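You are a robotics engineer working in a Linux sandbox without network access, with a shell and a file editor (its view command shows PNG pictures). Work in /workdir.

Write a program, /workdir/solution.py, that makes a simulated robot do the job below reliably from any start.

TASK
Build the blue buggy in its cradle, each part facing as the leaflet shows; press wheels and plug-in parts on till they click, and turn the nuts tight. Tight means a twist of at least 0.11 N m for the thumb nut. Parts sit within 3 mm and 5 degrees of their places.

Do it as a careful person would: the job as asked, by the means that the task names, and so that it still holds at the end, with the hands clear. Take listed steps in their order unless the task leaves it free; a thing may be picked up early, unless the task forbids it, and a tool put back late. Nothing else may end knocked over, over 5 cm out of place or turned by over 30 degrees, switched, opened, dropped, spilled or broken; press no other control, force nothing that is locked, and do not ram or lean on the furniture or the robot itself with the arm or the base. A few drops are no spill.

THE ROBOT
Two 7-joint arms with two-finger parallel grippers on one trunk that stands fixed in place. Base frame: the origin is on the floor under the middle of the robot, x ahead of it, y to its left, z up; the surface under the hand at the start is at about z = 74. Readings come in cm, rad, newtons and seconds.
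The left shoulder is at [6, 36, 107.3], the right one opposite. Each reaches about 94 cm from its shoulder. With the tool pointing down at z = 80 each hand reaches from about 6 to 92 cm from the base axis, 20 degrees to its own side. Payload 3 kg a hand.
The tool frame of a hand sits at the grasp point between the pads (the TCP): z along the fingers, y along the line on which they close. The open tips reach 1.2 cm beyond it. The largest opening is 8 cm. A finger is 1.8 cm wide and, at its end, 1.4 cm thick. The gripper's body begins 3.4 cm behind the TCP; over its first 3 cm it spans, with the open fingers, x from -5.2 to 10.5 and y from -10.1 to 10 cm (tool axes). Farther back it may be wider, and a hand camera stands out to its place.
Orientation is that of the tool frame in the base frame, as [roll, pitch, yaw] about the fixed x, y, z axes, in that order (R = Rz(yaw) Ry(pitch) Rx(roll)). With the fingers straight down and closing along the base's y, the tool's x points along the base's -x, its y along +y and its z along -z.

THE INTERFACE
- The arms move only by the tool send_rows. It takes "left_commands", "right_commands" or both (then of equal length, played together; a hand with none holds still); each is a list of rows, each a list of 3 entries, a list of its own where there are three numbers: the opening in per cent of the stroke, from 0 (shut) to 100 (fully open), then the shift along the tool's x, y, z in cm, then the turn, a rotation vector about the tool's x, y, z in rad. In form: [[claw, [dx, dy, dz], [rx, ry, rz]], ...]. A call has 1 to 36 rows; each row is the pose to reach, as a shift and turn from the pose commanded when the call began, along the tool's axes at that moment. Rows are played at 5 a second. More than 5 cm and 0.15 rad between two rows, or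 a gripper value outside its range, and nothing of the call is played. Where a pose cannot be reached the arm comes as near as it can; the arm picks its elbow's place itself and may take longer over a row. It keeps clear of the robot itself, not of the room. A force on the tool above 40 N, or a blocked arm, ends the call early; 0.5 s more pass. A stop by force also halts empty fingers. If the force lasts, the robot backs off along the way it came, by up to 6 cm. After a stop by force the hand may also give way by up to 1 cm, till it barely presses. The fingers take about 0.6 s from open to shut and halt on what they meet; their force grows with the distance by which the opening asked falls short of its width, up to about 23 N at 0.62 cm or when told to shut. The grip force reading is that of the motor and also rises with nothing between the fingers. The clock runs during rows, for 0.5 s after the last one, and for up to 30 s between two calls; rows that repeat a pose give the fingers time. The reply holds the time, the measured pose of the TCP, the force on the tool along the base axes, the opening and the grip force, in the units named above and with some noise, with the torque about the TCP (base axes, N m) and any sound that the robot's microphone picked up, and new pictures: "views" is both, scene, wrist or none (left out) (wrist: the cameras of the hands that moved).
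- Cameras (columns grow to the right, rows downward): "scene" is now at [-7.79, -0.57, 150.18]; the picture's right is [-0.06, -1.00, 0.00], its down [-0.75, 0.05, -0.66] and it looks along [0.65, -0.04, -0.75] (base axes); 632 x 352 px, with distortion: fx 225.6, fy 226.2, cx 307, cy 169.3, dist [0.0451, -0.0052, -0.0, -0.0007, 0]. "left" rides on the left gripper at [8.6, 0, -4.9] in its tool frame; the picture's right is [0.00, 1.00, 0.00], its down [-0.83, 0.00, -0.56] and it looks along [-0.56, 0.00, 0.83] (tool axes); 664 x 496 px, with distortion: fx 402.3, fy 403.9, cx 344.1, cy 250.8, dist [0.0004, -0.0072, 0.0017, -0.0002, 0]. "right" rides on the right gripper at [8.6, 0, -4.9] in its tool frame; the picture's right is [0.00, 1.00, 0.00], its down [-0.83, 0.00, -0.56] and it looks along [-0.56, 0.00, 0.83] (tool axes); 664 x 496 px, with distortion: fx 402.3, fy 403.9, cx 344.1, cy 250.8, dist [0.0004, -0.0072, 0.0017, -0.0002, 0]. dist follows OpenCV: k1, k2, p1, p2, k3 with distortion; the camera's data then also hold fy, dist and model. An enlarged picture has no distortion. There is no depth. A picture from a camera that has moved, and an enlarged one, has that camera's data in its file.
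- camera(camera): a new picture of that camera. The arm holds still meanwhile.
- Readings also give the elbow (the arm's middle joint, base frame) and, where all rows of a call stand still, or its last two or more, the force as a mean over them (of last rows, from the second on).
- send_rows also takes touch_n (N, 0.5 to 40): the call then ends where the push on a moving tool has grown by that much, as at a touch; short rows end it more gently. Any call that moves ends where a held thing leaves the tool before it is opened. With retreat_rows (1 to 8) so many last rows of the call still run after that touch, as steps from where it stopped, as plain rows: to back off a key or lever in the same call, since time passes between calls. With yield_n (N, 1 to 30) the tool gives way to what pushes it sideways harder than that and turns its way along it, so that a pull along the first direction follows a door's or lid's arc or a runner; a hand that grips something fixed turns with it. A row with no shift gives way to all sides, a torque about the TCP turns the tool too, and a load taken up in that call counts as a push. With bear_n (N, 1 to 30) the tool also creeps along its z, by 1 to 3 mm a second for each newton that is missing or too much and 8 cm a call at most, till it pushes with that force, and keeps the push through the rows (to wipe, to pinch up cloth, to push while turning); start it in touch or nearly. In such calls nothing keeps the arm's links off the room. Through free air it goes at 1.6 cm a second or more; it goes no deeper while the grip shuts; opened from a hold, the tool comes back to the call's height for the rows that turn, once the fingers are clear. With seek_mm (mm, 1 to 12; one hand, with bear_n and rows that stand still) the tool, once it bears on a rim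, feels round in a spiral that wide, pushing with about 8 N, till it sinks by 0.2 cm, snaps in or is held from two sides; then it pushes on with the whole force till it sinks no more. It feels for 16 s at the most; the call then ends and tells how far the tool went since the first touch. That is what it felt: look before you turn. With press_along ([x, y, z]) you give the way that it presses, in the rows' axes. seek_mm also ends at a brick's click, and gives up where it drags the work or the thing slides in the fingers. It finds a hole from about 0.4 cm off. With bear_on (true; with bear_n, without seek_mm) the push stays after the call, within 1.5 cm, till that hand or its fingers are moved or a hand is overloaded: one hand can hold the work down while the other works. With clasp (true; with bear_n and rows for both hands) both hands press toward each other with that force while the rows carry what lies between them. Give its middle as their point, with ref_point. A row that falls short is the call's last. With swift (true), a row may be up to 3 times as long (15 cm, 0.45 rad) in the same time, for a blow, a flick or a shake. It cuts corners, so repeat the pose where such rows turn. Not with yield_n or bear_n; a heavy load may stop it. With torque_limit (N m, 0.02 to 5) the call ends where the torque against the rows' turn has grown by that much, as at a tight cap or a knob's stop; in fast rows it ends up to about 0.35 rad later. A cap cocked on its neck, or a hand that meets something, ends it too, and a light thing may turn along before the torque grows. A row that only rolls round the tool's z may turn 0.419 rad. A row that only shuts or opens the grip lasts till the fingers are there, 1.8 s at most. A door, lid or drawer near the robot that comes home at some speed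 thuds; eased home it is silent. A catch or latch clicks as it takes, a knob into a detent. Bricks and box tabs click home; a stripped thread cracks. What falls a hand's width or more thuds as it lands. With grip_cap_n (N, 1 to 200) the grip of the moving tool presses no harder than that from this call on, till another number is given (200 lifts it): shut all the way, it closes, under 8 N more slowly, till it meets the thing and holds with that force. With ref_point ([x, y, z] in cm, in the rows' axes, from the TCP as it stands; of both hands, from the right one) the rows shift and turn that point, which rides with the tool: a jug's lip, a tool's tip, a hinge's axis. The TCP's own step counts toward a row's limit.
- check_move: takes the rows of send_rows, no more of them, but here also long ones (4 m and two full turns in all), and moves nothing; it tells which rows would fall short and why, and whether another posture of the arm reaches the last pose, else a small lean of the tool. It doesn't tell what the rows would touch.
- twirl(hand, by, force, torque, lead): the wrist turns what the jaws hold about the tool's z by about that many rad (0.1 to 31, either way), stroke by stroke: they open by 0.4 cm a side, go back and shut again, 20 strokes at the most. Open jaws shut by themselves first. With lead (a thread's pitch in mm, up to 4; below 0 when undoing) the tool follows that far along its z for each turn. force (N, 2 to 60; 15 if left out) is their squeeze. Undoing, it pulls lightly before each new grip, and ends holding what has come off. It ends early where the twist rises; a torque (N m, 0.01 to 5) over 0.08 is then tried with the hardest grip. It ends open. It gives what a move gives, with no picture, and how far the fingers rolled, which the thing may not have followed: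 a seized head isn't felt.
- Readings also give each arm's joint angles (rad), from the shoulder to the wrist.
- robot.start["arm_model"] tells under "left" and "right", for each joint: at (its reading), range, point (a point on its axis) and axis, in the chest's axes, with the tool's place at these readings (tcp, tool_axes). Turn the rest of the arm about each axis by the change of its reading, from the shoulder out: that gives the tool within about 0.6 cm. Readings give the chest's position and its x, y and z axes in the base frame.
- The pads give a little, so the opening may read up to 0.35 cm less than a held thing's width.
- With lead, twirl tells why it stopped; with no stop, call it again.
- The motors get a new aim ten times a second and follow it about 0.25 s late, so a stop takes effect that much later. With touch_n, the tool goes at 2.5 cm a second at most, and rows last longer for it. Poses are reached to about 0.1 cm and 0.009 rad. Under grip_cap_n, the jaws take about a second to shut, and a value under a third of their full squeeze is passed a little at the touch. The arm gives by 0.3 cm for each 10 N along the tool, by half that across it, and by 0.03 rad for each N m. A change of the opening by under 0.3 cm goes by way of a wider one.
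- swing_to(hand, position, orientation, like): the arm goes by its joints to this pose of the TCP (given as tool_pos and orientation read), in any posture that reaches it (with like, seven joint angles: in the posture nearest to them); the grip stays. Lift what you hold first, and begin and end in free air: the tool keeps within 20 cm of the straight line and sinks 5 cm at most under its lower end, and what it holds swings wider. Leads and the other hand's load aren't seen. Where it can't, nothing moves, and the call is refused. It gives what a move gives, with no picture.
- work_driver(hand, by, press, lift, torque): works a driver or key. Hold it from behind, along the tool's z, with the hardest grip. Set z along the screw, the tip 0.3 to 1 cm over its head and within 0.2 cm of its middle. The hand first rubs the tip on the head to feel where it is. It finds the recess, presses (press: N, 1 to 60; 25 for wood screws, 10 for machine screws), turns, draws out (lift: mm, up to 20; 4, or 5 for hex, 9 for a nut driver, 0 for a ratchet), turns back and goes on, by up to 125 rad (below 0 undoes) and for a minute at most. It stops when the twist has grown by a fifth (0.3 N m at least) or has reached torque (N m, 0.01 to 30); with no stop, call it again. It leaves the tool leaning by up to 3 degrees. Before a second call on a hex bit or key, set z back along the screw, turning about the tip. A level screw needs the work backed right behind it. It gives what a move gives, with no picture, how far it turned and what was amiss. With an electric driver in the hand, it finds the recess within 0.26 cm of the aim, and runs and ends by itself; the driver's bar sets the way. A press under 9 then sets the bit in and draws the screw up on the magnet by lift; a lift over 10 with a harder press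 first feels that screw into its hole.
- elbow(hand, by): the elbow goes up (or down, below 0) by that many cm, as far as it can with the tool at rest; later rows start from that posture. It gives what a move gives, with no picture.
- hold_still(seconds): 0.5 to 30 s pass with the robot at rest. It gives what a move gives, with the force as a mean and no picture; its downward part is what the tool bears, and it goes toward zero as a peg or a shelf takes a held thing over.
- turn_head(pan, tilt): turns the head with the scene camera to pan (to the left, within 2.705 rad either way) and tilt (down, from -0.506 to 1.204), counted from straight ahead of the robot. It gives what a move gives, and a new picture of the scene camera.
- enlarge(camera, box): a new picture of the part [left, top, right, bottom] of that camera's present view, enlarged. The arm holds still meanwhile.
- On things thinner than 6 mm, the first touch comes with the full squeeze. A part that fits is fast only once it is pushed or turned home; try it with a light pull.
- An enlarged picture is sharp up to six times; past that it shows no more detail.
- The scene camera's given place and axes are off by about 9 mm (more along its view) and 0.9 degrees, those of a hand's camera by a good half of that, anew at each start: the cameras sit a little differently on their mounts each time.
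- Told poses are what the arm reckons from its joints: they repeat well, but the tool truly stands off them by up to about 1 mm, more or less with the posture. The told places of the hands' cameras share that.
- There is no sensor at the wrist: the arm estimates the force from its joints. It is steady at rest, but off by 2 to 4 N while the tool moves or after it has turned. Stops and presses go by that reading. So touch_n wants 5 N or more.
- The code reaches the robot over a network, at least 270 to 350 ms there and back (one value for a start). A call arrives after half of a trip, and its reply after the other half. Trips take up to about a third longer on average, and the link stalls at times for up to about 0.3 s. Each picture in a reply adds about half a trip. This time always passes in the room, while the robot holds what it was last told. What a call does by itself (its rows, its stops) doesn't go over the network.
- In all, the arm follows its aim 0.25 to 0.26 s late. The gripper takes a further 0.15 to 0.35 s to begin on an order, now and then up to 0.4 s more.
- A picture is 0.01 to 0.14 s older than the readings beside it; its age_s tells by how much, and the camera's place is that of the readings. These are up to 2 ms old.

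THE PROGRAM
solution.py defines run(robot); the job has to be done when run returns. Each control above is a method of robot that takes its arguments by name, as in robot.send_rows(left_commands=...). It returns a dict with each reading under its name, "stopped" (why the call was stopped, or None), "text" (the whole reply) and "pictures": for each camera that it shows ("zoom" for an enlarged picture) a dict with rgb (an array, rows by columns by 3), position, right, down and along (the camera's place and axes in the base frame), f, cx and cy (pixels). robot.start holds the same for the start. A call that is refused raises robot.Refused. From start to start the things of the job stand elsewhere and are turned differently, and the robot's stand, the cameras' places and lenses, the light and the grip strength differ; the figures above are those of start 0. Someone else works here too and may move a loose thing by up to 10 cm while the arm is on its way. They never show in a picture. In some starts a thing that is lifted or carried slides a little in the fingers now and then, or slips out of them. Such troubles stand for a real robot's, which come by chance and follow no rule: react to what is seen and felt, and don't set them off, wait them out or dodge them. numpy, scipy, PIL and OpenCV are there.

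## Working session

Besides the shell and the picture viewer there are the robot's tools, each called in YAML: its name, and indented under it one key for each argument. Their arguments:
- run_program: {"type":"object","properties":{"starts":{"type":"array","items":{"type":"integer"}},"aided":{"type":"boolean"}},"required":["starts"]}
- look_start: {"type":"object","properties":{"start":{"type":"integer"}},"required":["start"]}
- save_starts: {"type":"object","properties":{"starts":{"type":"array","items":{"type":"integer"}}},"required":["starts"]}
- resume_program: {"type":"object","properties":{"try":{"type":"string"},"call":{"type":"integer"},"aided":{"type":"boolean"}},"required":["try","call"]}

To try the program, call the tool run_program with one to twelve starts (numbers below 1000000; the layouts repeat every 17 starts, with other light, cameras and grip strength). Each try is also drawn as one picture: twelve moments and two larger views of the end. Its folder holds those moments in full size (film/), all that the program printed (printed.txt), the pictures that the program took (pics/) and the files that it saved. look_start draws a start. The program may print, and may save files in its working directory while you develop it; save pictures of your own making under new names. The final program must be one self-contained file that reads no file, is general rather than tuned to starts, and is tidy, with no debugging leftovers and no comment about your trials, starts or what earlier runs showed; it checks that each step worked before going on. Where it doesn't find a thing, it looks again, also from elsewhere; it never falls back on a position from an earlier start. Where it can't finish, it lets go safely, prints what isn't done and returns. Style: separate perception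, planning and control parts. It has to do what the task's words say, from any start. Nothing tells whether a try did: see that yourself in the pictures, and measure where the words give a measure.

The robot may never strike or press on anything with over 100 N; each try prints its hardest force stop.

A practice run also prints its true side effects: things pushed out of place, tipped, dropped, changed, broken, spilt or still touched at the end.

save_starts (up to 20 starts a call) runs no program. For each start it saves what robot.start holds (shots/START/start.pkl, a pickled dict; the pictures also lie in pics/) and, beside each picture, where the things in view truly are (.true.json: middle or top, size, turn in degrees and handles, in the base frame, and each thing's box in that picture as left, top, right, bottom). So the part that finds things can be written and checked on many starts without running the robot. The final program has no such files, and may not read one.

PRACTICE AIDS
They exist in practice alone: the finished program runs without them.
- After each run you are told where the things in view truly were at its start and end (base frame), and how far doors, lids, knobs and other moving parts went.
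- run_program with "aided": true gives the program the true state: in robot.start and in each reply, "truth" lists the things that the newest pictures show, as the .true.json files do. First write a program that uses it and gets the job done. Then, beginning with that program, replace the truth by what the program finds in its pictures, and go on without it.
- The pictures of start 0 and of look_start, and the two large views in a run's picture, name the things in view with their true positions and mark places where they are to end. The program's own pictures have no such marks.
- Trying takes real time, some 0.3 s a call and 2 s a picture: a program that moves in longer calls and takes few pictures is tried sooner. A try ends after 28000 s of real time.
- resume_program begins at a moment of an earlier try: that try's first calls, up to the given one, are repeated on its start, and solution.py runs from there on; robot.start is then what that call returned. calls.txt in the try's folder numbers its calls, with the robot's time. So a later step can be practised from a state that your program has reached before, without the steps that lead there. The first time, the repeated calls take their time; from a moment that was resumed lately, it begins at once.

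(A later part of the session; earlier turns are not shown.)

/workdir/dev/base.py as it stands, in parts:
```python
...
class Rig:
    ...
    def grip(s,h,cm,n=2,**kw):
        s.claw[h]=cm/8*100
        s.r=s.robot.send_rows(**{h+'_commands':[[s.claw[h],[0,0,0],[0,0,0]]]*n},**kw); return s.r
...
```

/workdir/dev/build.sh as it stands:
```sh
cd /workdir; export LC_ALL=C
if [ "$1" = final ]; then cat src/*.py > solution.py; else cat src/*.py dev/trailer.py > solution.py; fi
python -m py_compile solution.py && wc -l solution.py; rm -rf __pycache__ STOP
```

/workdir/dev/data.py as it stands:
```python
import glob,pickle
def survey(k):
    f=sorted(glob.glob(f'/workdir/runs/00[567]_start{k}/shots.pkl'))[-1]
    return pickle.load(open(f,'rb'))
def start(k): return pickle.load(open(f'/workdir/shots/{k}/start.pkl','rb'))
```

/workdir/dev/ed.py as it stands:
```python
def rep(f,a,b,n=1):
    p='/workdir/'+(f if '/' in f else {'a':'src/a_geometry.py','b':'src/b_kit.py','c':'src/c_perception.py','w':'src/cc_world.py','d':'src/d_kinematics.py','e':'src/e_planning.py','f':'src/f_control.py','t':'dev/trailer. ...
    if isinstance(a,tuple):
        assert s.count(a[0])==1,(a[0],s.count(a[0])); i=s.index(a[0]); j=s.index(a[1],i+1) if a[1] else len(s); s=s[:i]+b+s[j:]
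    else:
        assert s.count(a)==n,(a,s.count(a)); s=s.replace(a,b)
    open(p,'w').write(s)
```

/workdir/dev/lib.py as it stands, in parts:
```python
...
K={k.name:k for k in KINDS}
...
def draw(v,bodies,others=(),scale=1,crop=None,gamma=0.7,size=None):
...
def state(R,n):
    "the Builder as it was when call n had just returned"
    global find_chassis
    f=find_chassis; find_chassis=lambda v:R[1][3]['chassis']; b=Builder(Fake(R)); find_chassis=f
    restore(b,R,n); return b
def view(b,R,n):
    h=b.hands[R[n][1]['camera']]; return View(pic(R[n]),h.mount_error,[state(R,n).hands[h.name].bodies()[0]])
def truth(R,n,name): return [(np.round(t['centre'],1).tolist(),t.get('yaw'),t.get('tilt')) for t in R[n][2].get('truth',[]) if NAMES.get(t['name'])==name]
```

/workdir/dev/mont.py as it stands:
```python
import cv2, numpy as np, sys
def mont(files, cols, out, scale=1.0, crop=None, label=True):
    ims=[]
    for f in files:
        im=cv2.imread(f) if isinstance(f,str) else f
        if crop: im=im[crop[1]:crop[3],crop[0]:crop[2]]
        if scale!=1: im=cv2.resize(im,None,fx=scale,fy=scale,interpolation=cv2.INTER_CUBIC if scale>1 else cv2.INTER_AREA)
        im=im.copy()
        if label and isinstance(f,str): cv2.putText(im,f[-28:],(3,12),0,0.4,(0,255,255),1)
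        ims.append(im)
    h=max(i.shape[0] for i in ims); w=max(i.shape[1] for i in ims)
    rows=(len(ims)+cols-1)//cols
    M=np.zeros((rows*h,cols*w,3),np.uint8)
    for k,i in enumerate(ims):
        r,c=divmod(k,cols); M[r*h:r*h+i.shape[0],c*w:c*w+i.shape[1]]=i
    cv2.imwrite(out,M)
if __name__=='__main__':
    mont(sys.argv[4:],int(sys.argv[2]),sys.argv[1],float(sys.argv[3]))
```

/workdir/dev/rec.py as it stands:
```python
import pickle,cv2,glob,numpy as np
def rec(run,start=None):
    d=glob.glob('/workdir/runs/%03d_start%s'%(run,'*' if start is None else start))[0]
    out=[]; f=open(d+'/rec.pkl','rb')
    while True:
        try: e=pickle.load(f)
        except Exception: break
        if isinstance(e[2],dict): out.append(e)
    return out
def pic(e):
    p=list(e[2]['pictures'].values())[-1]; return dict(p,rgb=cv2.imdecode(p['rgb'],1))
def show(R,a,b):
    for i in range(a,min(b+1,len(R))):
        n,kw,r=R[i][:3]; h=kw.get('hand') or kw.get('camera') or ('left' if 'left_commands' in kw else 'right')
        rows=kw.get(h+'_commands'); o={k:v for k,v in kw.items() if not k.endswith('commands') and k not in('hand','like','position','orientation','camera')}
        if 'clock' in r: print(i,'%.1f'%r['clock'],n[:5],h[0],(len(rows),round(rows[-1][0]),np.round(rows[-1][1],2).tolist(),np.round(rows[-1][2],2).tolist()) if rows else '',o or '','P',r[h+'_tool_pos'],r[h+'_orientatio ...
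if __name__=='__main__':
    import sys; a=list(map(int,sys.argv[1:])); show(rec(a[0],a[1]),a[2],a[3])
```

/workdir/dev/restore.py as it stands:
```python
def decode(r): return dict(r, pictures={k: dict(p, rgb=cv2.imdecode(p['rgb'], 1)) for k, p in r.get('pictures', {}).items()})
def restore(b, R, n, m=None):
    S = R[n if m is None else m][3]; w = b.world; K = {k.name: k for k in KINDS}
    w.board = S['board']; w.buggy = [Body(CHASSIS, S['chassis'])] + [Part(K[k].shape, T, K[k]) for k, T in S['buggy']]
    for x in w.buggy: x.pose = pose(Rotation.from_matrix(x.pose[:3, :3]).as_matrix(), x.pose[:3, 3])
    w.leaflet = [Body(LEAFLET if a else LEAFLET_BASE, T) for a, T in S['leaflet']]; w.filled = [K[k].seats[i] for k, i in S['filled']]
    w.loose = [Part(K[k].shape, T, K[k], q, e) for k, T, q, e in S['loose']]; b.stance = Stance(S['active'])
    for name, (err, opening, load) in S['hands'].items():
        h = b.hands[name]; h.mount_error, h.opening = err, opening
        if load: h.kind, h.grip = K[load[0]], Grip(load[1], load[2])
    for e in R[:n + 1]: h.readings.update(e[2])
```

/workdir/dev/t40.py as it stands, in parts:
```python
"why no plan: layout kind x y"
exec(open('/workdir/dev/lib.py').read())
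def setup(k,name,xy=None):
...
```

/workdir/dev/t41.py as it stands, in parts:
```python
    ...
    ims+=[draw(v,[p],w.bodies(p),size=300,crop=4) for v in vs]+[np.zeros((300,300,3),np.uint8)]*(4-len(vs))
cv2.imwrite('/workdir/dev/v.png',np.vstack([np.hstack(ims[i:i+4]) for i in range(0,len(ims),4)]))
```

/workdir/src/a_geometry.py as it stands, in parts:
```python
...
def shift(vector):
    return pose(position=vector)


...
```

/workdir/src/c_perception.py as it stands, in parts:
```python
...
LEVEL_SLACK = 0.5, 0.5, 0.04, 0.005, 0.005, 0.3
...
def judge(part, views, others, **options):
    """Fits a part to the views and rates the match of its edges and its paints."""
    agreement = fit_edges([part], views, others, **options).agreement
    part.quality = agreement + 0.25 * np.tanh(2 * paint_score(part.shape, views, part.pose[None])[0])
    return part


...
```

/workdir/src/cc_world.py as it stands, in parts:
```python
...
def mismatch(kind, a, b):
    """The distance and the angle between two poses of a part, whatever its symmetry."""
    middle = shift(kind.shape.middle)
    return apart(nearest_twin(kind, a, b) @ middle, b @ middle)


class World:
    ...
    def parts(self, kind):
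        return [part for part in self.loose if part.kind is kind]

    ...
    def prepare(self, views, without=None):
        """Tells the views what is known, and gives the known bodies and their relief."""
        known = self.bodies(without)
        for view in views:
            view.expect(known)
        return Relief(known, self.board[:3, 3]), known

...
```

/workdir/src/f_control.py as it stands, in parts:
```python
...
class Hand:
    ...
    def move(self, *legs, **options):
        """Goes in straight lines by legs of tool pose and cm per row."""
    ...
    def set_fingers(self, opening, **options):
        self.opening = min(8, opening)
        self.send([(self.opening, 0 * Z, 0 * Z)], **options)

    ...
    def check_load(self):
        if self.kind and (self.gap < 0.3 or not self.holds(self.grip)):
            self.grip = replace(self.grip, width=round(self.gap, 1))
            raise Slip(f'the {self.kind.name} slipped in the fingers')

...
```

```bash
cd /workdir && rm -f dev/v.png && cat > /tmp/t.py <<'EOF'
exec(open('/workdir/dev/lib.py').read())
R=rec(34,124); ims=[]
for n in (457,490,505):
    b=state(R,n); v=view(b,R,n); p=min(b.world.parts(K['strip']),key=lambda p:np.linalg.norm(p.middle-[64.5,34,74.6]))
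    ims.append(np.vstack([cv2.resize(draw(v,[],gamma=1),(400,300)),draw(v,[p],size=400,gamma=1,crop=1.5)]))
    relief,known=b.world.prepare([v],p); s=judge(replace(p),[v],known,reach=0.3,slack=LEVEL_SLACK); print(n,p.middle,s.middle,s.quality,truth(R,n,'strip'))
cv2.imwrite('/workdir/dev/v.png',np.hstack(ims))
EOF
python /tmp/t.py; grep -n "def judge" -A32 src/c_perception.py | head -60
```

```text
457 [64.5  34.02 74.64] [64.44 33.95 74.64] 0.32451759889496024 []
490 [64.46 33.96 74.64] [64.47 33.96 74.64] 0.3851267855635183 []
505 [64.44 34.   74.67] [64.41 33.99 74.67] 0.4606697965426516 []
403:def judge(part, views, others, **options):
404-    """Fits a part to the views and rates the match of its edges and its paints."""
405-    agreement = fit_edges([part], views, others, **options).agreement
406-    part.quality = agreement + 0.25 * np.tanh(2 * paint_score(part.shape, views, part.pose[None])[0])
407-    return part
408-
409-
410-def levelled(shape, T):
411-    """The pose turned about the shape's middle till the nearest of its axes is upright."""
412-    axis = T[:3, np.abs(T[2, :3]).argmax()]
413-    return stirred(T, shape.middle, np.r_[0, 0, 0, aligning(axis * np.sign(axis[2]), Z)][None])[0]
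414-
415-
416-def right_way_up(part, views):
417-    """The part, turned over if its lettering says so. Where none shows, it is taken to stand upright."""
418-    if not part.kind.lettering:
419-        return part
420-    evidence = 0.01 * part.pose[2, 2]
421-    length, side, _ = part.shape.high
422-    x, z = np.meshgrid(np.linspace(-0.7, 0.7, 60) * length, np.array([3, 1, -1, -3]) * part.kind.lettering)
423-    for view, face in itertools.product(views, part.pose @ part.kind.twins):
424-        points = apply(face, np.dstack([x, np.full(x.shape, side), z]))
425-        pixels, facing = np.float32(view.project(points)), unit(view.eye - points.mean((0, 1))) @ face[:3, 1]
426-        if facing > 0.15 and view.contains(pixels).all():
427-            light = np.log(cv2.remap(view.radiance, pixels, None, cv2.INTER_LINEAR).sum(2) + 0.01)
428-            evidence += facing * np.median([1 / 3, -1, 1, -1 / 3] @ light)
429-    return part if evidence > 0 else replace(part, pose=part.pose @ OVER)
430-
431-
432:def judge_lying(kind, T, views, relief, others):
433-    """Like judge, for a loose part: it lies flat if it can, and leans only where something holds it up."""
434-    shape, parts = kind.shape, []
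435-    flat = Part(shape, relief.settle(shape, levelled(shape, T)[None])[0], kind)
436-    under = relief.height(flat.middle + (flat.corners - flat.middle) * np.linspace(0, 1.3, 6)[:, None, None])
437-    if flat.corners[:, 2].min() - under[:2].max() < 0.1:
438-        parts.append(judge(flat, views, others, slack=LEVEL_SLACK))
439-    if not parts or parts[0].quality < 0.75 or np.ptp(under) > 0.2:
440-        parts.append(judge(Part(shape, T, kind), views, others))
441-        parts[-1].quality -= 0.05
442-    for part in parts:
443-        part.quality -= max(0, *(overlap(part, body) - 0.25 for body in others)) + 0.03 * (not part.upright)
444-    return right_way_up(max(parts, key=lambda part: part.quality), views)
445-
446-
447-def recognise(kind, spot, views, relief, others):
448-    """The likeliest pose for a part of this kind that lies, any way up, near a spot."""
449-    shape = kind.shape
450-    views = [view for view in views if view.shows(spot + Z)]
451-    views = sorted(views, key=lambda view: -view.focal / view.local(spot)[2])[:5]
452-    if not views:
453-        return Part(shape, shift(spot), kind)
454-    others = [body for body in others if np.linalg.norm(body.middle - spot) < 8 + shape.radius + body.shape.radius]
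455-    ups = [up for up in itertools.product((0, 1, -1), repeat=3) if 0 < np.count_nonzero(up) < 3]
456-    turns = np.concatenate([spins(12) @ turn(aligning(unit(up) + 1e-6, Z)) for up in ups])
457-    stride = 0.25 + 0.16 * shape.radius
458-    poses = np.concatenate([shift(spot + stride * np.array([x, y, 0])) @ turns @ shift(-shape.middle)
459-                            for x in (0, 1, -1) for y in (0, 1, -1)])
460-    rate = rating(shape, spot, views)
461-    scores, upright, spread = rate(relief.settle(shape, poses)), poses[:, 2, 2] > 0.99, np.repeat([0.5 * stride, 0.18], 3)
462-    anyhow = climb(shape, distinct(kind, poses, scores, 12), rate, spread, relief)
```

View /workdir/dev/v.png

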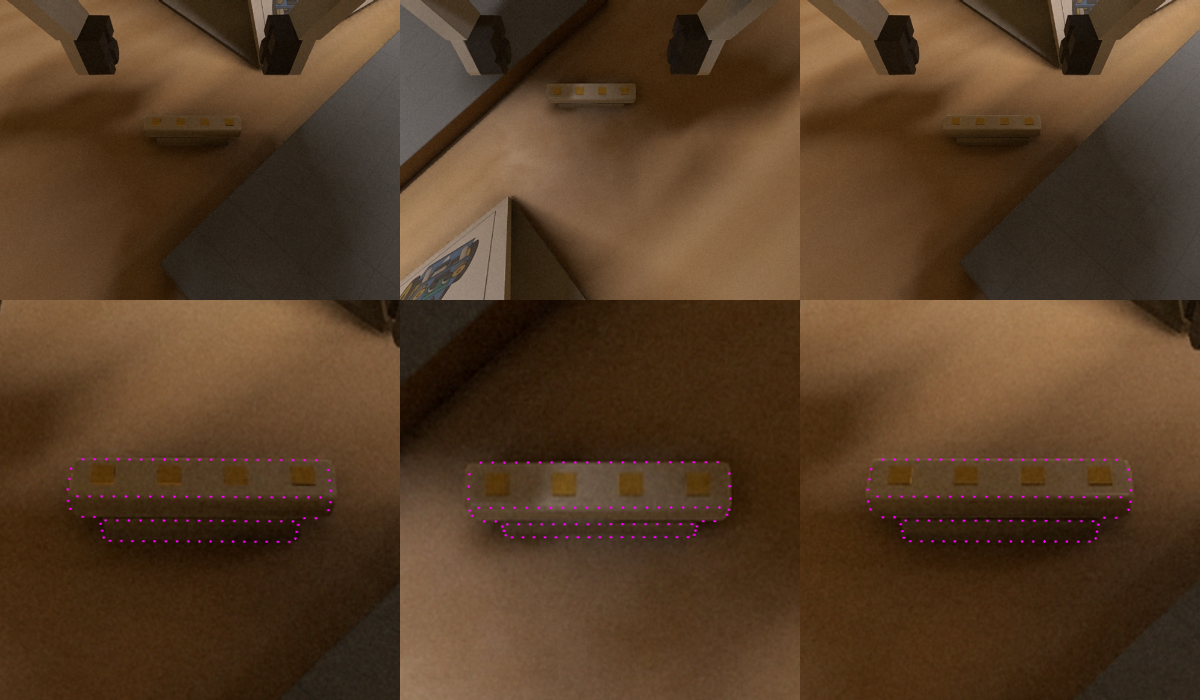

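```bash
cd /workdir && cat > /tmp/e.py <<'EOF'
import sys; sys.path.insert(0,'/workdir/dev')
from ed import rep
rep('w','''        """Refines a loose part's pose by a view from just over it, and tells whether it lies as was thought."""
''','''        """Refines a loose part's pose by a view from just over it, and tells whether it lies as was thought.

        The part is in the hand's shadow in that view, so it takes clear evidence to overrule a close examination.
        """
''')
rep('w','''        if rival.quality > same.quality + 0.03 and (distance > 0.6 or angle > 0.4):
''','''        trusted = part.examined and part.quality > 0.7
        if rival.quality > max(same.quality + 0.03, 0.7 * trusted) and (distance > 0.6 or angle > 0.4):
''')
rep('w','''        if rival.quality > same.quality + 0.1 and rival.level and part.level:
            same = rival
        if same.quality < self.POOR:
''','''        if rival.quality > same.quality + 0.1 and rival.level and part.level and distance <= 0.6 and angle <= 0.4:
            same = rival
        if same.quality < self.POOR - 0.15 * trusted:
''')
rep('w','''        distance, angle = mismatch(part.kind, rival.pose, same.pose)
        trusted = part.examined and part.quality > 0.7
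        if rival.quality > max(same.quality + 0.03, 0.7 * trusted) and (distance > 0.6 or angle > 0.4):
''','''        distance, angle = mismatch(part.kind, rival.pose, same.pose)
        elsewhere, trusted = distance > 0.6 or angle > 0.4, part.examined and part.quality > 0.7
        if elsewhere and rival.quality > max(same.quality + 0.03, 0.7 * trusted):
''')
rep('w','''        if rival.quality > same.quality + 0.1 and rival.level and part.level and distance <= 0.6 and angle <= 0.4:
''','''        if not elsewhere and rival.quality > same.quality + 0.1 and rival.level and part.level:
''')
rep('b','''    squeeze (N) is the grip in which it clicks: loose enough that it follows its catch, and pulls out nothing under it.
''','''    ledge is the width of a pinch beside which the open fingertips can press on the part.
''')
rep('b','    squeeze: float = 18.0\n','    ledge: float = 0.0\n')
rep('b',"'clicks', squeeze=8)","'clicks', ledge=1.6)")
rep('f','''    NUT_SQUEEZE = 24
''','''    NUT_SQUEEZE = 24
    # In this grip (N) a part can follow its catch as it clicks.
    CLICK_SQUEEZE = 18
''')
rep('f','''    def push_home(self''','''    def press_unheld(self, hand, outward, goal):
        """Starts the load on its plug, presses it home with open fingertips and tells whether it clicked.

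        This spares the part under it, which the catch would pull out if the grip held the load back.
        """
        started = shift(0.35 * outward) @ goal
        hand.move((started, 0.12), touch_n=9, grip_cap_n=self.CLICK_SQUEEZE)
        hand.check_load()
        if 'snap' not in self.sounds and (hand.tool - started)[:3, 3] @ outward < 0.17:
            hand.set_fingers(hand.grip.width + 0.4)
            hand.move((shift(-1.2 * outward) @ goal, 0.08), touch_n=11)
            if 'snap' not in self.sounds:
                hand.set_fingers(0)
        return 'snap' in self.sounds

    def push_home(self''')
rep('f','(0.45, 11, kind.squeeze + 3 * harder)','(0.45, 11, self.CLICK_SQUEEZE + 3 * harder)')
rep('f','''        self.sounds.discard('snap')
''','''        self.sounds.discard('snap')
        if hand.grip.width == kind.ledge and self.press_unheld(hand, outward, goal):
            return True
''')
rep('f','grip_cap_n=part.kind.squeeze','grip_cap_n=self.CLICK_SQUEEZE')
EOF
python /tmp/e.py && sh dev/build.sh && sed -n '/def confirm/,/def follow_buggy/p' src/cc_world.py; cat dev/opts.py
```

```text
2338 solution.py
    def confirm(self, part, view):
        """Refines a loose part's pose by a view from just over it, and tells whether it lies as was thought.

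        The part is in the hand's shadow in that view, so it takes clear evidence to overrule a close examination.
        """
        relief, known = self.prepare([view], part)
        slack = LEVEL_SLACK if part.level else (0.15, 0.04)
        same = judge(replace(part), [view], known, reach=0.3, slack=slack)
        rival = recognise(part.kind, part.middle, [view], relief, known)
        distance, angle = mismatch(part.kind, rival.pose, same.pose)
        elsewhere, trusted = distance > 0.6 or angle > 0.4, part.examined and part.quality > 0.7
        if elsewhere and rival.quality > max(same.quality + 0.03, 0.7 * trusted):
            part.pose = rival.pose
            return False
        if not elsewhere and rival.quality > same.quality + 0.1 and rival.level and part.level:
            same = rival
        if same.quality < self.POOR - 0.15 * trusted:
            return False
        part.pose = nearest_twin(part.kind, same.pose, part.pose)
        return True

    def follow_buggy(self, views, others=()):
```

run_program:
  starts: [202,203,204,205,206,207,208,210,211,212]
  aided: true

```text
start 202: the program ran to its end; ended at 1222 s after 447 calls; force stops 0; side effects: none; picture: runs/042_start202/film.png
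truly, at the start (base frame, cm): drive motor middle [41.6, 14.4, 76.9], turned 5.0 degrees; drive motor middle [41.6, -12.4, 76.9], turned 175.0 degrees; buggy battery middle [47.6, 34.5, 77.4], turned 98.0 degrees; deck spacer middle [30.7, 12.6, 75.9], turned 92.0 degrees; deck spacer middle [53.5, 38.8, 75.9], turned 61.0 degrees; deck spacer middle [62.1, 18.9, 77.7], turned 3.0 degrees; deck spacer middle [31.9, 8.7, 75.9], turned -175.0 degrees; upper deck middle [56.1, -14.2, 77.4], turned -90.0 degrees; drive wheel middle [46.1, 22.0, 76.5], turned 130.0 degrees; drive wheel middle [33.9, -32.3, 76.5], turned 75.0 degrees; thumb nut middle [63.3, 10.7, 76.4], turned -128.0 degrees; thumb nut middle [70.8, 35.3, 74.6], turned 34.0 degrees; thumb nut middle [47.6, 13.3, 76.4], turned 73.0 degrees; thumb nut middle [41.1, 8.6, 76.4], turned -1.0 degrees; computer board middle [63.4, -30.3, 76.8], turned 70.0 degrees; driver board middle [47.3, -26.0, 76.9], turned 149.0 degrees
truly, at the end (base frame, cm): drive motor middle [47.4, 5.2, 79.5], turned 81.0 degrees; drive motor middle [47.2, -3.0, 79.5], turned 98.0 degrees; deck spacer middle [53.9, 4.6, 80.3], turned -15.0 degrees; deck spacer middle [53.8, -2.6, 80.3], turned -24.0 degrees; deck spacer middle [42.3, 4.8, 80.3], turned -164.0 degrees; upper deck middle [48.0, 1.1, 82.2], turned -91.0 degrees; drive wheel middle [45.1, -4.4, 79.5], turned 179.0 degrees; drive wheel middle [45.3, 6.8, 79.5], turned -1.0 degrees; thumb nut middle [42.2, -2.4, 83.2], turned -123.0 degrees; thumb nut middle [53.9, 4.6, 83.2], turned -54.0 degrees; thumb nut middle [42.3, 4.8, 83.2], turned 50.0 degrees; thumb nut middle [53.8, -2.6, 83.2], turned -123.0 degrees; computer board middle [49.0, 1.1, 84.1], turned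 -91.0 degrees; driver board middle [48.6, 1.1, 85.7], turned -91.0 degrees; range finder middle [42.1, 1.2, 84.0], turned -91.0 degrees; light bar middle [48.1, 5.3, 83.4], turned 89.0 degrees
The buggy is built.

start 203: the program ran to its end; ended at 1381 s after 513 calls; force stops 0; side effects: none; picture: runs/042_start203/film.png
truly, at the start (base frame, cm): drive motor middle [41.6, 19.4, 76.9], turned 5.0 degrees; drive motor middle [41.6, -7.4, 76.9], turned 175.0 degrees; buggy battery middle [34.2, 5.5, 77.4], turned -49.0 degrees; deck spacer middle [34.1, 28.9, 77.7], turned 140.0 degrees; deck spacer middle [45.7, 33.9, 77.7], turned -90.0 degrees; deck spacer middle [31.2, 36.8, 74.6], turned -134.0 degrees; deck spacer middle [32.0, 20.4, 75.9], turned -10.0 degrees; upper deck middle [55.0, -9.0, 77.4], turned -90.0 degrees; drive wheel middle [36.8, 44.1, 74.7], turned 40.0 degrees; drive wheel middle [31.5, -16.2, 75.5], turned -66.0 degrees; thumb nut middle [69.1, 36.5, 74.6], turned -20.0 degrees; thumb nut middle [55.7, 15.5, 76.4], turned 52.0 degrees; thumb nut middle [69.5, 41.3, 74.6], turned 126.0 degrees; thumb nut middle [61.9, 43.6, 74.6], turned -41.0 degrees; computer board middle [51.5, -29.3, 75.9], turned -83.0 degrees; driver board middle [59.1, 9.0, 76.9], turned -177.0 degrees
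truly, at the end (base frame, cm): deck spacer middle [42.2, 9.7, 80.3], turned 123.0 degrees; deck spacer middle [42.1, 2.5, 80.3], turned -23.0 degrees; deck spacer middle [53.7, 2.3, 80.3], turned -6.0 degrees; upper deck middle [47.9, 6.0, 82.2], turned -91.0 degrees; drive wheel middle [45.3, 11.6, 79.5], turned 178.0 degrees; drive wheel middle [45.1, 0.4, 79.5], turned -1.0 degrees; thumb nut middle [53.8, 9.5, 83.2], turned -97.0 degrees; thumb nut middle [42.2, 9.7, 83.2], turned 110.0 degrees; thumb nut middle [53.7, 2.3, 83.2], turned 52.0 degrees; thumb nut middle [42.1, 2.5, 83.2], turned -176.0 degrees; computer board middle [48.9, 6.0, 84.1], turned -91.0 degrees; driver board middle [48.5, 6.0, 85.7], turned -91.0 degrees; range finder middle [42.0, 6.1, 84.0], turned -91.0 degrees; light bar middle [47.9, 1.8, 83.4], turned -91.0 degrees; light bar middle [48.0, 10.2, 83.4], turned -91.0 degrees
Setback: the strip does not lie as it did.
The buggy is built.

start 204: the program ran to its end; ended at 1204 s after 454 calls; force stops 0; side effects: none; picture: runs/042_start204/film.png
truly, at the start (base frame, cm): drive motor middle [51.6, 14.4, 76.9], turned 5.0 degrees; drive motor middle [51.6, -12.3, 76.9], turned 175.0 degrees; buggy battery middle [45.0, 6.1, 77.4], turned 163.0 degrees; deck spacer middle [62.5, 34.9, 77.7], turned 143.0 degrees; deck spacer middle [68.9, -6.2, 77.7], turned 107.0 degrees; deck spacer middle [41.5, 28.0, 75.9], turned 170.0 degrees; deck spacer middle [44.4, 25.8, 77.7], turned -173.0 degrees; upper deck middle [65.0, -14.0, 77.4], turned -90.0 degrees; drive wheel middle [78.9, 33.1, 74.7], turned 90.0 degrees; drive wheel middle [60.5, -35.0, 75.3], turned -146.0 degrees; thumb nut middle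 [53.4, 19.8, 76.4], turned 65.0 degrees; thumb nut middle [59.0, 33.5, 76.4], turned 174.0 degrees; thumb nut middle [58.1, 24.1, 76.4], turned -110.0 degrees; thumb nut middle [45.7, 17.4, 76.4], turned -11.0 degrees; computer board middle [46.3, -4.5, 76.8], turned 160.0 degrees; driver board middle [45.8, -22.9, 76.9], turned 83.0 degrees
truly, at the end (base frame, cm): drive motor middle [57.3, -3.1, 79.5], turned 98.0 degrees; deck spacer middle [63.7, -2.6, 80.3], turned 137.0 degrees; deck spacer middle [52.1, -2.6, 80.3], turned 174.0 degrees; upper deck middle [57.9, 1.0, 82.2], turned -90.0 degrees; drive wheel middle [55.1, 6.7, 79.5], turned 180.0 degrees; drive wheel middle [55.2, -4.6, 79.5], turned -180.0 degrees; thumb nut middle [52.1, 4.6, 83.2], turned 0.0 degrees; thumb nut middle [63.7, 4.7, 83.2], turned 106.0 degrees; thumb nut middle [52.1, -2.6, 83.2], turned 166.0 degrees; thumb nut middle [63.7, -2.5, 83.2], turned -79.0 degrees; computer board middle [58.9, 1.0, 84.1], turned -90.0 degrees; driver board middle [58.5, 1.0, 85.7], turned -89.0 degrees; range finder middle [51.9, 1.0, 84.0], turned -90.0 degrees; light bar middle [57.9, 5.2, 83.4], turned -90.0 degrees; light bar middle [57.9, -3.2, 83.4], turned -90.0 degrees
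Setback: the computer slipped in the fingers.
Setback: the sensor does not lie as it did.
The buggy is built.

start 205: the program ran to its end; ended at 51 s after 30 calls; force stops 0; side effects: none; picture: runs/042_start205/film.png
truly, at the start (base frame, cm): drive motor middle [36.6, 19.4, 76.9], turned 5.0 degrees; drive motor middle [36.6, -7.4, 76.9], turned 175.0 degrees; buggy battery middle [29.6, 29.9, 77.4], turned -105.0 degrees; deck spacer middle [54.5, 17.1, 77.7], turned 63.0 degrees; deck spacer middle [41.1, 14.4, 77.7], turned 11.0 degrees; deck spacer middle [62.6, 38.9, 75.9], turned -91.0 degrees; deck spacer middle [57.7, 30.0, 77.7], turned -70.0 degrees; upper deck middle [50.0, -9.0, 77.4], turned -90.0 degrees; drive wheel middle [50.6, 24.2, 76.5], turned 2.0 degrees; drive wheel middle [35.1, -21.0, 76.5], turned 98.0 degrees; thumb nut middle [58.6, 44.4, 74.6], turned -143.0 degrees; thumb nut middle [57.8, 16.6, 76.4], turned 165.0 degrees; thumb nut middle [38.7, 28.3, 76.4], turned -128.0 degrees; thumb nut middle [54.3, 38.7, 76.4], turned 165.0 degrees; computer board middle [25.0, -12.9, 76.1], turned 20.0 degrees; driver board middle [35.7, -31.5, 75.1], turned 159.0 degrees
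truly, at the end (base frame, cm): drive motor middle [36.6, 19.4, 76.9], turned 5.0 degrees; drive motor middle [36.6, -7.4, 76.9], turned 175.0 degrees; buggy battery middle [29.6, 29.9, 77.4], turned -105.0 degrees; deck spacer middle [54.5, 17.1, 77.7], turned 63.0 degrees; deck spacer middle [41.1, 14.4, 77.7], turned 11.0 degrees; deck spacer middle [62.6, 38.9, 75.9], turned -91.0 degrees; deck spacer middle [57.7, 30.0, 77.7], turned -70.0 degrees; upper deck middle [50.0, -9.0, 77.4], turned -90.0 degrees; drive wheel middle [50.6, 24.2, 76.5], turned 2.0 degrees; drive wheel middle [35.1, -21.0, 76.5], turned 98.0 degrees; thumb nut middle [58.6, 44.4, 74.6], turned -143.0 degrees; thumb nut middle [57.8, 16.6, 76.4], turned 165.0 degrees; thumb nut middle [38.7, 28.3, 76.4], turned -128.0 degrees; thumb nut middle [54.3, 38.7, 76.4], turned 165.0 degrees; computer board middle [25.0, -12.9, 76.1], turned 20.0 degrees; driver board middle [35.7, -31.5, 75.1], turned 159.0 degrees
CRASH

start 206: the program ran to its end; ended at 2130 s after 716 calls; force stops 0; side effects: none; picture: runs/042_start206/film.png
truly, at the start (base frame, cm): drive motor middle [36.6, 19.4, 76.9], turned 5.0 degrees; drive motor middle [36.6, -7.4, 76.9], turned 175.0 degrees; buggy battery middle [65.3, 35.1, 75.6], turned 116.0 degrees; deck spacer middle [52.4, 33.8, 77.7], turned -56.0 degrees; deck spacer middle [38.2, 23.3, 77.7], turned -70.0 degrees; deck spacer middle [53.1, 13.4, 77.7], turned 69.0 degrees; deck spacer middle [39.0, 26.5, 77.7], turned 101.0 degrees; upper deck middle [50.0, -9.0, 77.4], turned -90.0 degrees; drive wheel middle [30.7, 12.7, 76.5], turned 106.0 degrees; drive wheel middle [30.7, 0.8, 76.5], turned -144.0 degrees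; thumb nut middle [32.5, 25.6, 76.4], turned -137.0 degrees; thumb nut middle [35.9, 42.5, 74.6], turned 141.0 degrees; thumb nut middle [56.0, 43.9, 74.6], turned -43.0 degrees; thumb nut middle [24.9, 30.3, 74.6], turned -66.0 degrees; computer board middle [50.4, -19.8, 76.8], turned 16.0 degrees; driver board middle [55.1, -29.8, 75.6], turned -174.0 degrees
truly, at the end (base frame, cm): upper deck middle [43.0, 6.1, 82.2], turned -92.0 degrees; drive wheel middle [30.7, 12.7, 76.5], turned 106.0 degrees; drive wheel middle [30.7, 0.8, 76.5], turned -144.0 degrees; thumb nut middle [48.7, 2.3, 83.2], turned 159.0 degrees; thumb nut middle [32.3, 42.8, 74.6], turned 22.0 degrees; thumb nut middle [48.9, 9.5, 83.2], turned -81.0 degrees; thumb nut middle [27.0, 27.0, 74.8], turned 166.0 degrees; computer board middle [50.4, -19.8, 76.8], turned 15.0 degrees; driver board middle [55.1, -29.8, 75.6], turned -174.0 degrees; range finder middle [49.1, -30.9, 75.4], turned 58.0 degrees; light bar middle [28.9, 41.2, 75.9], turned -20.0 degrees; light bar middle [46.3, 39.6, 76.6], turned 142.0 degrees
Setback: the deck slipped in the fingers.
Setback: the fingers closed to 0.0 cm on the deck.
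Setback: the nut slipped in the fingers.
Setback: the nut slipped in the fingers.
Setback: no hand can get at the nut.
Setback: no hand can get at the nut.
Setback: no hand can get at the nut.
Setback: no hand can get at the nut.
Setback: no hand can get at the nut.
Setback: no hand can get at the nut.
Setback: no hand can get at the nut.
Setback: no hand can get at the nut.
Setback: no hand can get at the nut.
Setback: no hand can get at the nut.
Setback: no hand can get at the nut.
Setback: no hand can get at the nut.
Setback: no hand can get at the nut.
Setback: no hand can get at the nut.
Setback: no hand can get at the nut.
Setback: no hand can get at the nut.
Stopped: the nut takes too many tries.
Not fitted: 2 x nut, 2 x wheel, 1 x computer, 1 x driver, 1 x sensor, 2 x strip.

start 207: the program ran to its end; ended at 1324 s after 487 calls; force stops 0; side effects: none; picture: runs/042_start207/film.png
truly, at the start (base frame, cm): drive motor middle [36.6, 9.4, 76.9], turned 5.0 degrees; drive motor middle [36.6, -17.4, 76.9], turned 175.0 degrees; buggy battery middle [56.0, 16.5, 77.4], turned -141.0 degrees; deck spacer middle [27.3, 17.9, 75.9], turned -33.0 degrees; deck spacer middle [62.3, 20.9, 75.9], turned -125.0 degrees; deck spacer middle [54.8, 32.0, 75.9], turned 144.0 degrees; deck spacer middle [58.4, -9.7, 77.7], turned -28.0 degrees; upper deck middle [38.3, -37.1, 77.4], turned -178.0 degrees; drive wheel middle [40.3, 31.1, 75.6], turned 70.0 degrees; drive wheel middle [48.7, -15.9, 76.5], turned -123.0 degrees; thumb nut middle [48.3, 16.5, 76.4], turned -29.0 degrees; thumb nut middle [32.5, 31.8, 74.6], turned 74.0 degrees; thumb nut middle [47.5, 20.8, 76.4], turned -164.0 degrees; thumb nut middle [65.7, 25.1, 74.6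], turned -150.0 degrees; computer board middle [43.7, -23.7, 76.8], turned -82.0 degrees; driver board middle [62.5, -33.5, 75.1], turned -174.0 degrees
truly, at the end (base frame, cm): drive motor middle [42.3, -8.0, 79.5], turned 97.0 degrees; deck spacer middle [37.2, -7.4, 80.3], turned -166.0 degrees; deck spacer middle [37.4, -0.2, 80.3], turned -130.0 degrees; deck spacer middle [48.9, -7.6, 80.3], turned -36.0 degrees; upper deck middle [43.1, -3.9, 82.2], turned -91.0 degrees; drive wheel middle [40.4, 1.8, 79.5], turned -2.0 degrees; drive wheel middle [40.2, -9.5, 79.5], turned -1.0 degrees; thumb nut middle [48.8, -7.6, 83.2], turned -78.0 degrees; thumb nut middle [37.2, -7.4, 83.2], turned -21.0 degrees; thumb nut middle [37.4, -0.2, 83.2], turned 109.0 degrees; thumb nut middle [49.0, -0.4, 83.2], turned 118.0 degrees; computer board middle [44.1, -3.9, 84.1], turned -91.0 degrees; driver board middle [43.7, -3.9, 85.7], turned -91.0 degrees; range finder middle [37.2, -3.8, 84.0], turned -91.0 degrees; light bar middle [43.1, -8.1, 83.4], turned 89.0 degrees; light bar middle [43.2, 0.3, 83.4], turned 89.0 degrees
Setback: the deck slipped in the fingers.
The buggy is built.

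start 208: the program ran to its end; ended at 1351 s after 509 calls; force stops 0; side effects: none; picture: runs/042_start208/film.png
truly, at the start (base frame, cm): drive motor middle [36.6, 14.4, 76.9], turned 5.0 degrees; drive motor middle [36.6, -12.4, 76.9], turned 175.0 degrees; buggy battery middle [65.5, 32.6, 75.6], turned 99.0 degrees; deck spacer middle [44.2, 19.3, 77.7], turned 180.0 degrees; deck spacer middle [56.9, 9.1, 77.7], turned 113.0 degrees; deck spacer middle [51.9, 1.0, 77.7], turned 10.0 degrees; deck spacer middle [39.4, 38.1, 75.9], turned 117.0 degrees; upper deck middle [50.0, -14.0, 77.4], turned -90.0 degrees; drive wheel middle [52.0, 41.4, 74.7], turned -126.0 degrees; drive wheel middle [28.1, -27.7, 76.5], turned 159.0 degrees; thumb nut middle [28.7, 33.8, 76.4], turned -4.0 degrees; thumb nut middle [51.1, 32.7, 76.4], turned 48.0 degrees; thumb nut middle [28.3, 30.2, 76.4], turned -18.0 degrees; thumb nut middle [60.9, 39.5, 74.6], turned 161.0 degrees; computer board middle [48.4, -33.9, 76.5], turned 29.0 degrees; driver board middle [31.5, -5.9, 76.9], turned 70.0 degrees
truly, at the end (base frame, cm): drive motor middle [42.4, 5.2, 79.5], turned 80.0 degrees; deck spacer middle [48.7, -2.6, 80.3], turned 155.0 degrees; deck spacer middle [48.9, 4.6, 80.3], turned 68.0 degrees; deck spacer middle [37.3, 4.8, 80.3], turned 85.0 degrees; upper deck middle [43.0, 1.1, 82.2], turned -91.0 degrees; drive wheel middle [40.1, -4.5, 79.5], turned -1.0 degrees; drive wheel middle [40.4, 6.8, 79.5], turned -2.0 degrees; thumb nut middle [37.1, -2.4, 83.2], turned -84.0 degrees; thumb nut middle [48.7, -2.6, 83.2], turned -41.0 degrees; thumb nut middle [37.3, 4.8, 83.2], turned -41.0 degrees; thumb nut middle [48.9, 4.6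, 83.2], turned 96.0 degrees; computer board middle [44.0, 1.0, 84.1], turned -91.0 degrees; driver board middle [43.6, 1.0, 85.7], turned -91.0 degrees; range finder middle [37.0, 1.2, 84.0], turned -91.0 degrees; light bar middle [43.1, 5.3, 83.4], turned 89.0 degrees; light bar middle [42.9, -3.1, 83.4], turned -91.0 degrees
Setback: the nut slipped in the fingers.
Setback: the nut slipped in the fingers.
The buggy is built.

start 210: the program ran to its end; ended at 1272 s after 463 calls; force stops 0; side effects: none; picture: runs/042_start210/film.png
truly, at the start (base frame, cm): drive motor middle [41.6, 19.4, 76.9], turned 5.0 degrees; drive motor middle [41.6, -7.4, 76.9], turned 175.0 degrees; buggy battery middle [55.0, 18.5, 77.4], turned -90.0 degrees; deck spacer middle [59.9, 8.1, 77.7], turned 110.0 degrees; deck spacer middle [32.0, 6.5, 75.9], turned 127.0 degrees; deck spacer middle [47.1, 42.0, 75.9], turned 124.0 degrees; deck spacer middle [34.1, 29.9, 77.7], turned 153.0 degrees; upper deck middle [55.0, -9.0, 77.4], turned -90.0 degrees; drive wheel middle [54.2, 41.6, 75.4], turned 25.0 degrees; drive wheel middle [40.5, -15.0, 76.5], turned -90.0 degrees; thumb nut middle [51.4, 25.2, 76.4], turned 166.0 degrees; thumb nut middle [70.5, 31.4, 74.6], turned -32.0 degrees; thumb nut middle [33.8, 35.5, 76.4], turned 156.0 degrees; thumb nut middle [33.4, 23.9, 76.4], turned 167.0 degrees; computer board middle [55.8, -29.9, 76.0], turned 44.0 degrees; driver board middle [33.7, -10.8, 76.9], turned -11.0 degrees
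truly, at the end (base frame, cm): drive motor middle [47.4, 10.3, 79.5], turned 80.0 degrees; deck spacer middle [53.7, 2.4, 80.3], turned 65.0 degrees; deck spacer middle [42.1, 2.6, 80.3], turned 22.0 degrees; upper deck middle [48.0, 6.1, 82.2], turned -91.0 degrees; drive wheel middle [45.1, 0.6, 79.5], turned 179.0 degrees; drive wheel middle [45.4, 11.8, 79.5], turned 178.0 degrees; thumb nut middle [53.9, 9.6, 83.2], turned 102.0 degrees; thumb nut middle [42.3, 9.8, 83.2], turned 120.0 degrees; thumb nut middle [53.7, 2.4, 83.2], turned -178.0 degrees; thumb nut middle [42.1, 2.6, 83.2], turned 124.0 degrees; computer board middle [49.0, 6.1, 84.1], turned -91.0 degrees; driver board middle [48.6, 6.1, 85.7], turned -91.0 degrees; range finder middle [42.1, 6.3, 84.0], turned -91.0 degrees; light bar middle [48.1, 10.3, 83.4], turned 88.0 degrees; light bar middle [47.9, 2.0, 83.4], turned -91.0 degrees
Setback: the spacer does not lie as it did.
Setback: the nut slipped in the fingers.
The buggy is built.

start 211: the program ran to its end; ended at 1230 s after 449 calls; force stops 0; side effects: none; picture: runs/042_start211/film.png
truly, at the start (base frame, cm): drive motor middle [41.6, 19.4, 76.9], turned 5.0 degrees; drive motor middle [41.6, -7.3, 76.9], turned 175.0 degrees; buggy battery middle [35.7, 41.8, 77.0], turned 16.0 degrees; deck spacer middle [45.2, 15.0, 77.7], turned -158.0 degrees; deck spacer middle [36.8, 10.2, 77.7], turned -123.0 degrees; deck spacer middle [40.2, 33.1, 77.7], turned 125.0 degrees; deck spacer middle [52.4, 34.0, 77.7], turned -15.0 degrees; upper deck middle [57.3, -6.2, 77.4], turned 89.0 degrees; drive wheel middle [60.2, 39.4, 76.5], turned -93.0 degrees; drive wheel middle [63.2, -20.9, 76.5],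 turned 151.0 degrees; thumb nut middle [47.7, 42.3, 74.6], turned 161.0 degrees; thumb nut middle [61.7, 3.5, 76.4], turned 2.0 degrees; thumb nut middle [66.2, 44.8, 74.6], turned -174.0 degrees; thumb nut middle [34.4, 22.8, 76.4], turned 27.0 degrees; computer board middle [60.1, -30.4, 76.1], turned 83.0 degrees; driver board middle [50.4, -34.6, 75.1], turned 77.0 degrees
truly, at the end (base frame, cm): drive motor middle [47.3, 10.2, 79.5], turned 80.0 degrees; deck spacer middle [53.7, 2.4, 80.3], turned -111.0 degrees; deck spacer middle [42.2, 9.7, 80.3], turned -108.0 degrees; deck spacer middle [53.8, 9.6, 80.3], turned -4.0 degrees; upper deck middle [47.9, 6.1, 82.2], turned -91.0 degrees; drive wheel middle [45.1, 0.5, 79.5], turned 22.0 degrees; drive wheel middle [45.3, 11.7, 79.5], turned -1.0 degrees; thumb nut middle [53.7, 2.4, 83.2], turned 13.0 degrees; thumb nut middle [42.1, 2.6, 83.2], turned 69.0 degrees; thumb nut middle [53.8, 9.6, 83.2], turned 107.0 degrees; thumb nut middle [42.2, 9.8, 83.2], turned -17.0 degrees; computer board middle [48.9, 6.1, 84.1], turned -91.0 degrees; driver board middle [48.5, 6.1, 85.7], turned -91.0 degrees; range finder middle [42.0, 6.1, 84.0], turned -91.0 degrees; light bar middle [47.9, 1.9, 83.4], turned -91.0 degrees; light bar middle [47.9, 10.3, 83.4], turned 89.0 degrees
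The buggy is built.

start 212: the program ran to its end; ended at 1359 s after 516 calls; force stops 0; side effects: none; picture: runs/042_start212/film.png
truly, at the start (base frame, cm): drive motor middle [41.6, 9.4, 76.9], turned 5.0 degrees; drive motor middle [41.6, -17.4, 76.9], turned 175.0 degrees; buggy battery middle [37.2, -12.3, 77.4], turned 93.0 degrees; deck spacer middle [32.2, 29.0, 75.9], turned -49.0 degrees; deck spacer middle [50.0, 27.9, 77.7], turned 26.0 degrees; deck spacer middle [69.1, 24.1, 75.9], turned 127.0 degrees; deck spacer middle [57.3, 12.2, 77.7], turned 107.0 degrees; upper deck middle [55.0, -19.0, 77.4], turned -90.0 degrees; drive wheel middle [39.2, 32.1, 75.3], turned 122.0 degrees; drive wheel middle [35.2, -1.7, 76.5], turned 147.0 degrees; thumb nut middle [52.5, 33.3, 74.6], turned -31.0 degrees; thumb nut middle [62.2, -1.2, 76.4], turned -174.0 degrees; thumb nut middle [31.6, 6.7, 74.9], turned 90.0 degrees; thumb nut middle [31.5, 14.8, 74.9], turned -96.0 degrees; computer board middle [40.9, -24.5, 76.8], turned 125.0 degrees; driver board middle [41.7, -42.5, 75.1], turned 45.0 degrees
truly, at the end (base frame, cm): drive motor middle [47.2, -8.0, 79.5], turned 97.0 degrees; deck spacer middle [42.1, -7.4, 80.3], turned 170.0 degrees; deck spacer middle [42.3, -0.2, 80.3], turned 116.0 degrees; deck spacer middle [53.7, -7.7, 80.3], turned 90.0 degrees; upper deck middle [48.0, -3.9, 82.2], turned -91.0 degrees; drive wheel middle [45.4, 1.7, 79.5], turned 178.0 degrees; drive wheel middle [45.1, -9.4, 79.5], turned -26.0 degrees; thumb nut middle [42.1, -7.4, 83.2], turned -64.0 degrees; thumb nut middle [42.3, -0.2, 83.2], turned 24.0 degrees; thumb nut middle [53.7, -7.7, 83.2], turned 163.0 degrees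; thumb nut middle [53.9, -0.5, 83.2], turned -78.0 degrees; computer board middle [49.0, -4.0, 84.1], turned -92.0 degrees; driver board middle [48.6, -4.0, 85.7], turned -92.0 degrees; range finder middle [42.1, -3.8, 84.0], turned -93.0 degrees; light bar middle [48.1, 0.3, 83.4], turned -91.0 degrees; light bar middle [47.9, -8.1, 83.4], turned -92.0 degrees
Setback: the strip does not lie as it did.
The buggy is built.
```

```bash
cd /workdir; cat runs/042_start205/log.txt | cut -c1-200 | tail -32; python dev/lg.py 42 206 | cut -c1-200 | head -60
```

```text
Traceback (most recent call last):
  File "solution.py", line 2335, in run
    try: _run(_Rec(robot))
         ~~~~^^^^^^^^^^^^^
  File "solution.py", line 2248, in run
    step()
    ~~~~^^
  File "solution.py", line 2231, in build
    self.survey()
    ~~~~~~~~~~~^^
  File "solution.py", line 1923, in survey
    chassis, errors, counts = calibrate(search_level(CHASSIS, world.chassis, everything, (7, 7, 0.15)), views)
                              ~~~~~~~~~^^^^^^^^^^^^^^^^^^^^^^^^^^^^^^^^^^^^^^^^^^^^^^^^^^^^^^^^^^^^^^^^^^^^^^^
  File "solution.py", line 762, in calibrate
    whiten = np.linalg.inv(np.linalg.cholesky(np.linalg.inv(fit.information) + floor))
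                           ~~~~~~~~~~~~~~~~~~^^^^^^^^^^^^^^^^^^^^^^^^^^^^^^^^^^^^^^^^
numpy.linalg.LinAlgError: Matrix is not positive definite
30 50s END real 57s cpu 5s
== 206 L2
153 314s TROUBLE the deck slipped in the fingers
166 340s TROUBLE the fingers closed to 0.0 cm on the deck
174 355s forgot deck [50.3 -9. 77.4] [0 0 0] q0.00 err[6.77 -2.82 -0.03]
257 663s PLAN nut [36. 42.5 74.5] [0 0 -150] q0.90 | l lean0 w2.0 c3.3 | l lean0 w2.0 c0.3 [-5.8 -3.6] 1s
264 680s TROUBLE the nut slipped in the fingers
276 707s PLAN nut [24.9 30.3 74.5] [0 0 -162] q0.81 | l lean34 w2.0 c2.0 | l lean34 w2.0 c1.0 SPOT 5s
283 729s swing_to stopped (left hand): the held thing left the tool F [1.4, 0.1, -1.5]
283 729s TROUBLE the nut slipped in the fingers
297 753s PLAN None | - | - SPOT 97s
297 753s TROUBLE no hand can get at the nut
326 845s PLAN None | - | - SPOT 100s
326 845s TROUBLE no hand can get at the nut
354 937s PLAN None | - | - SPOT 98s
354 937s TROUBLE no hand can get at the nut
382 1030s PLAN None | - | - SPOT 99s
382 1030s TROUBLE no hand can get at the nut
410 1121s PLAN None | - | - SPOT 99s
410 1121s TROUBLE no hand can get at the nut
438 1210s PLAN None | - | - SPOT 98s
438 1210s TROUBLE no hand can get at the nut
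466 1298s PLAN None | - | - SPOT 115s
466 1298s TROUBLE no hand can get at the nut
494 1388s PLAN None | - | - SPOT 95s
494 1388s TROUBLE no hand can get at the nut
522 1480s PLAN None | - | - SPOT 94s
522 1480s TROUBLE no hand can get at the nut
550 1572s PLAN None | - | - SPOT 100s
550 1572s TROUBLE no hand can get at the nut
578 1659s PLAN None | - | - SPOT 84s
578 1659s TROUBLE no hand can get at the nut
604 1738s PLAN None | - | - SPOT 88s
604 1738s TROUBLE no hand can get at the nut
630 1826s PLAN None | - | - SPOT 107s
630 1826s TROUBLE no hand can get at the nut
658 1917s PLAN None | - | - SPOT 99s
658 1917s TROUBLE no hand can get at the nut
686 2008s PLAN None | - | - SPOT 92s
686 2008s TROUBLE no hand can get at the nut
714 2095s PLAN None | - | - SPOT 85s
714 2095s TROUBLE no hand can get at the nut
716 2130s END real 4467s cpu 1697s
```

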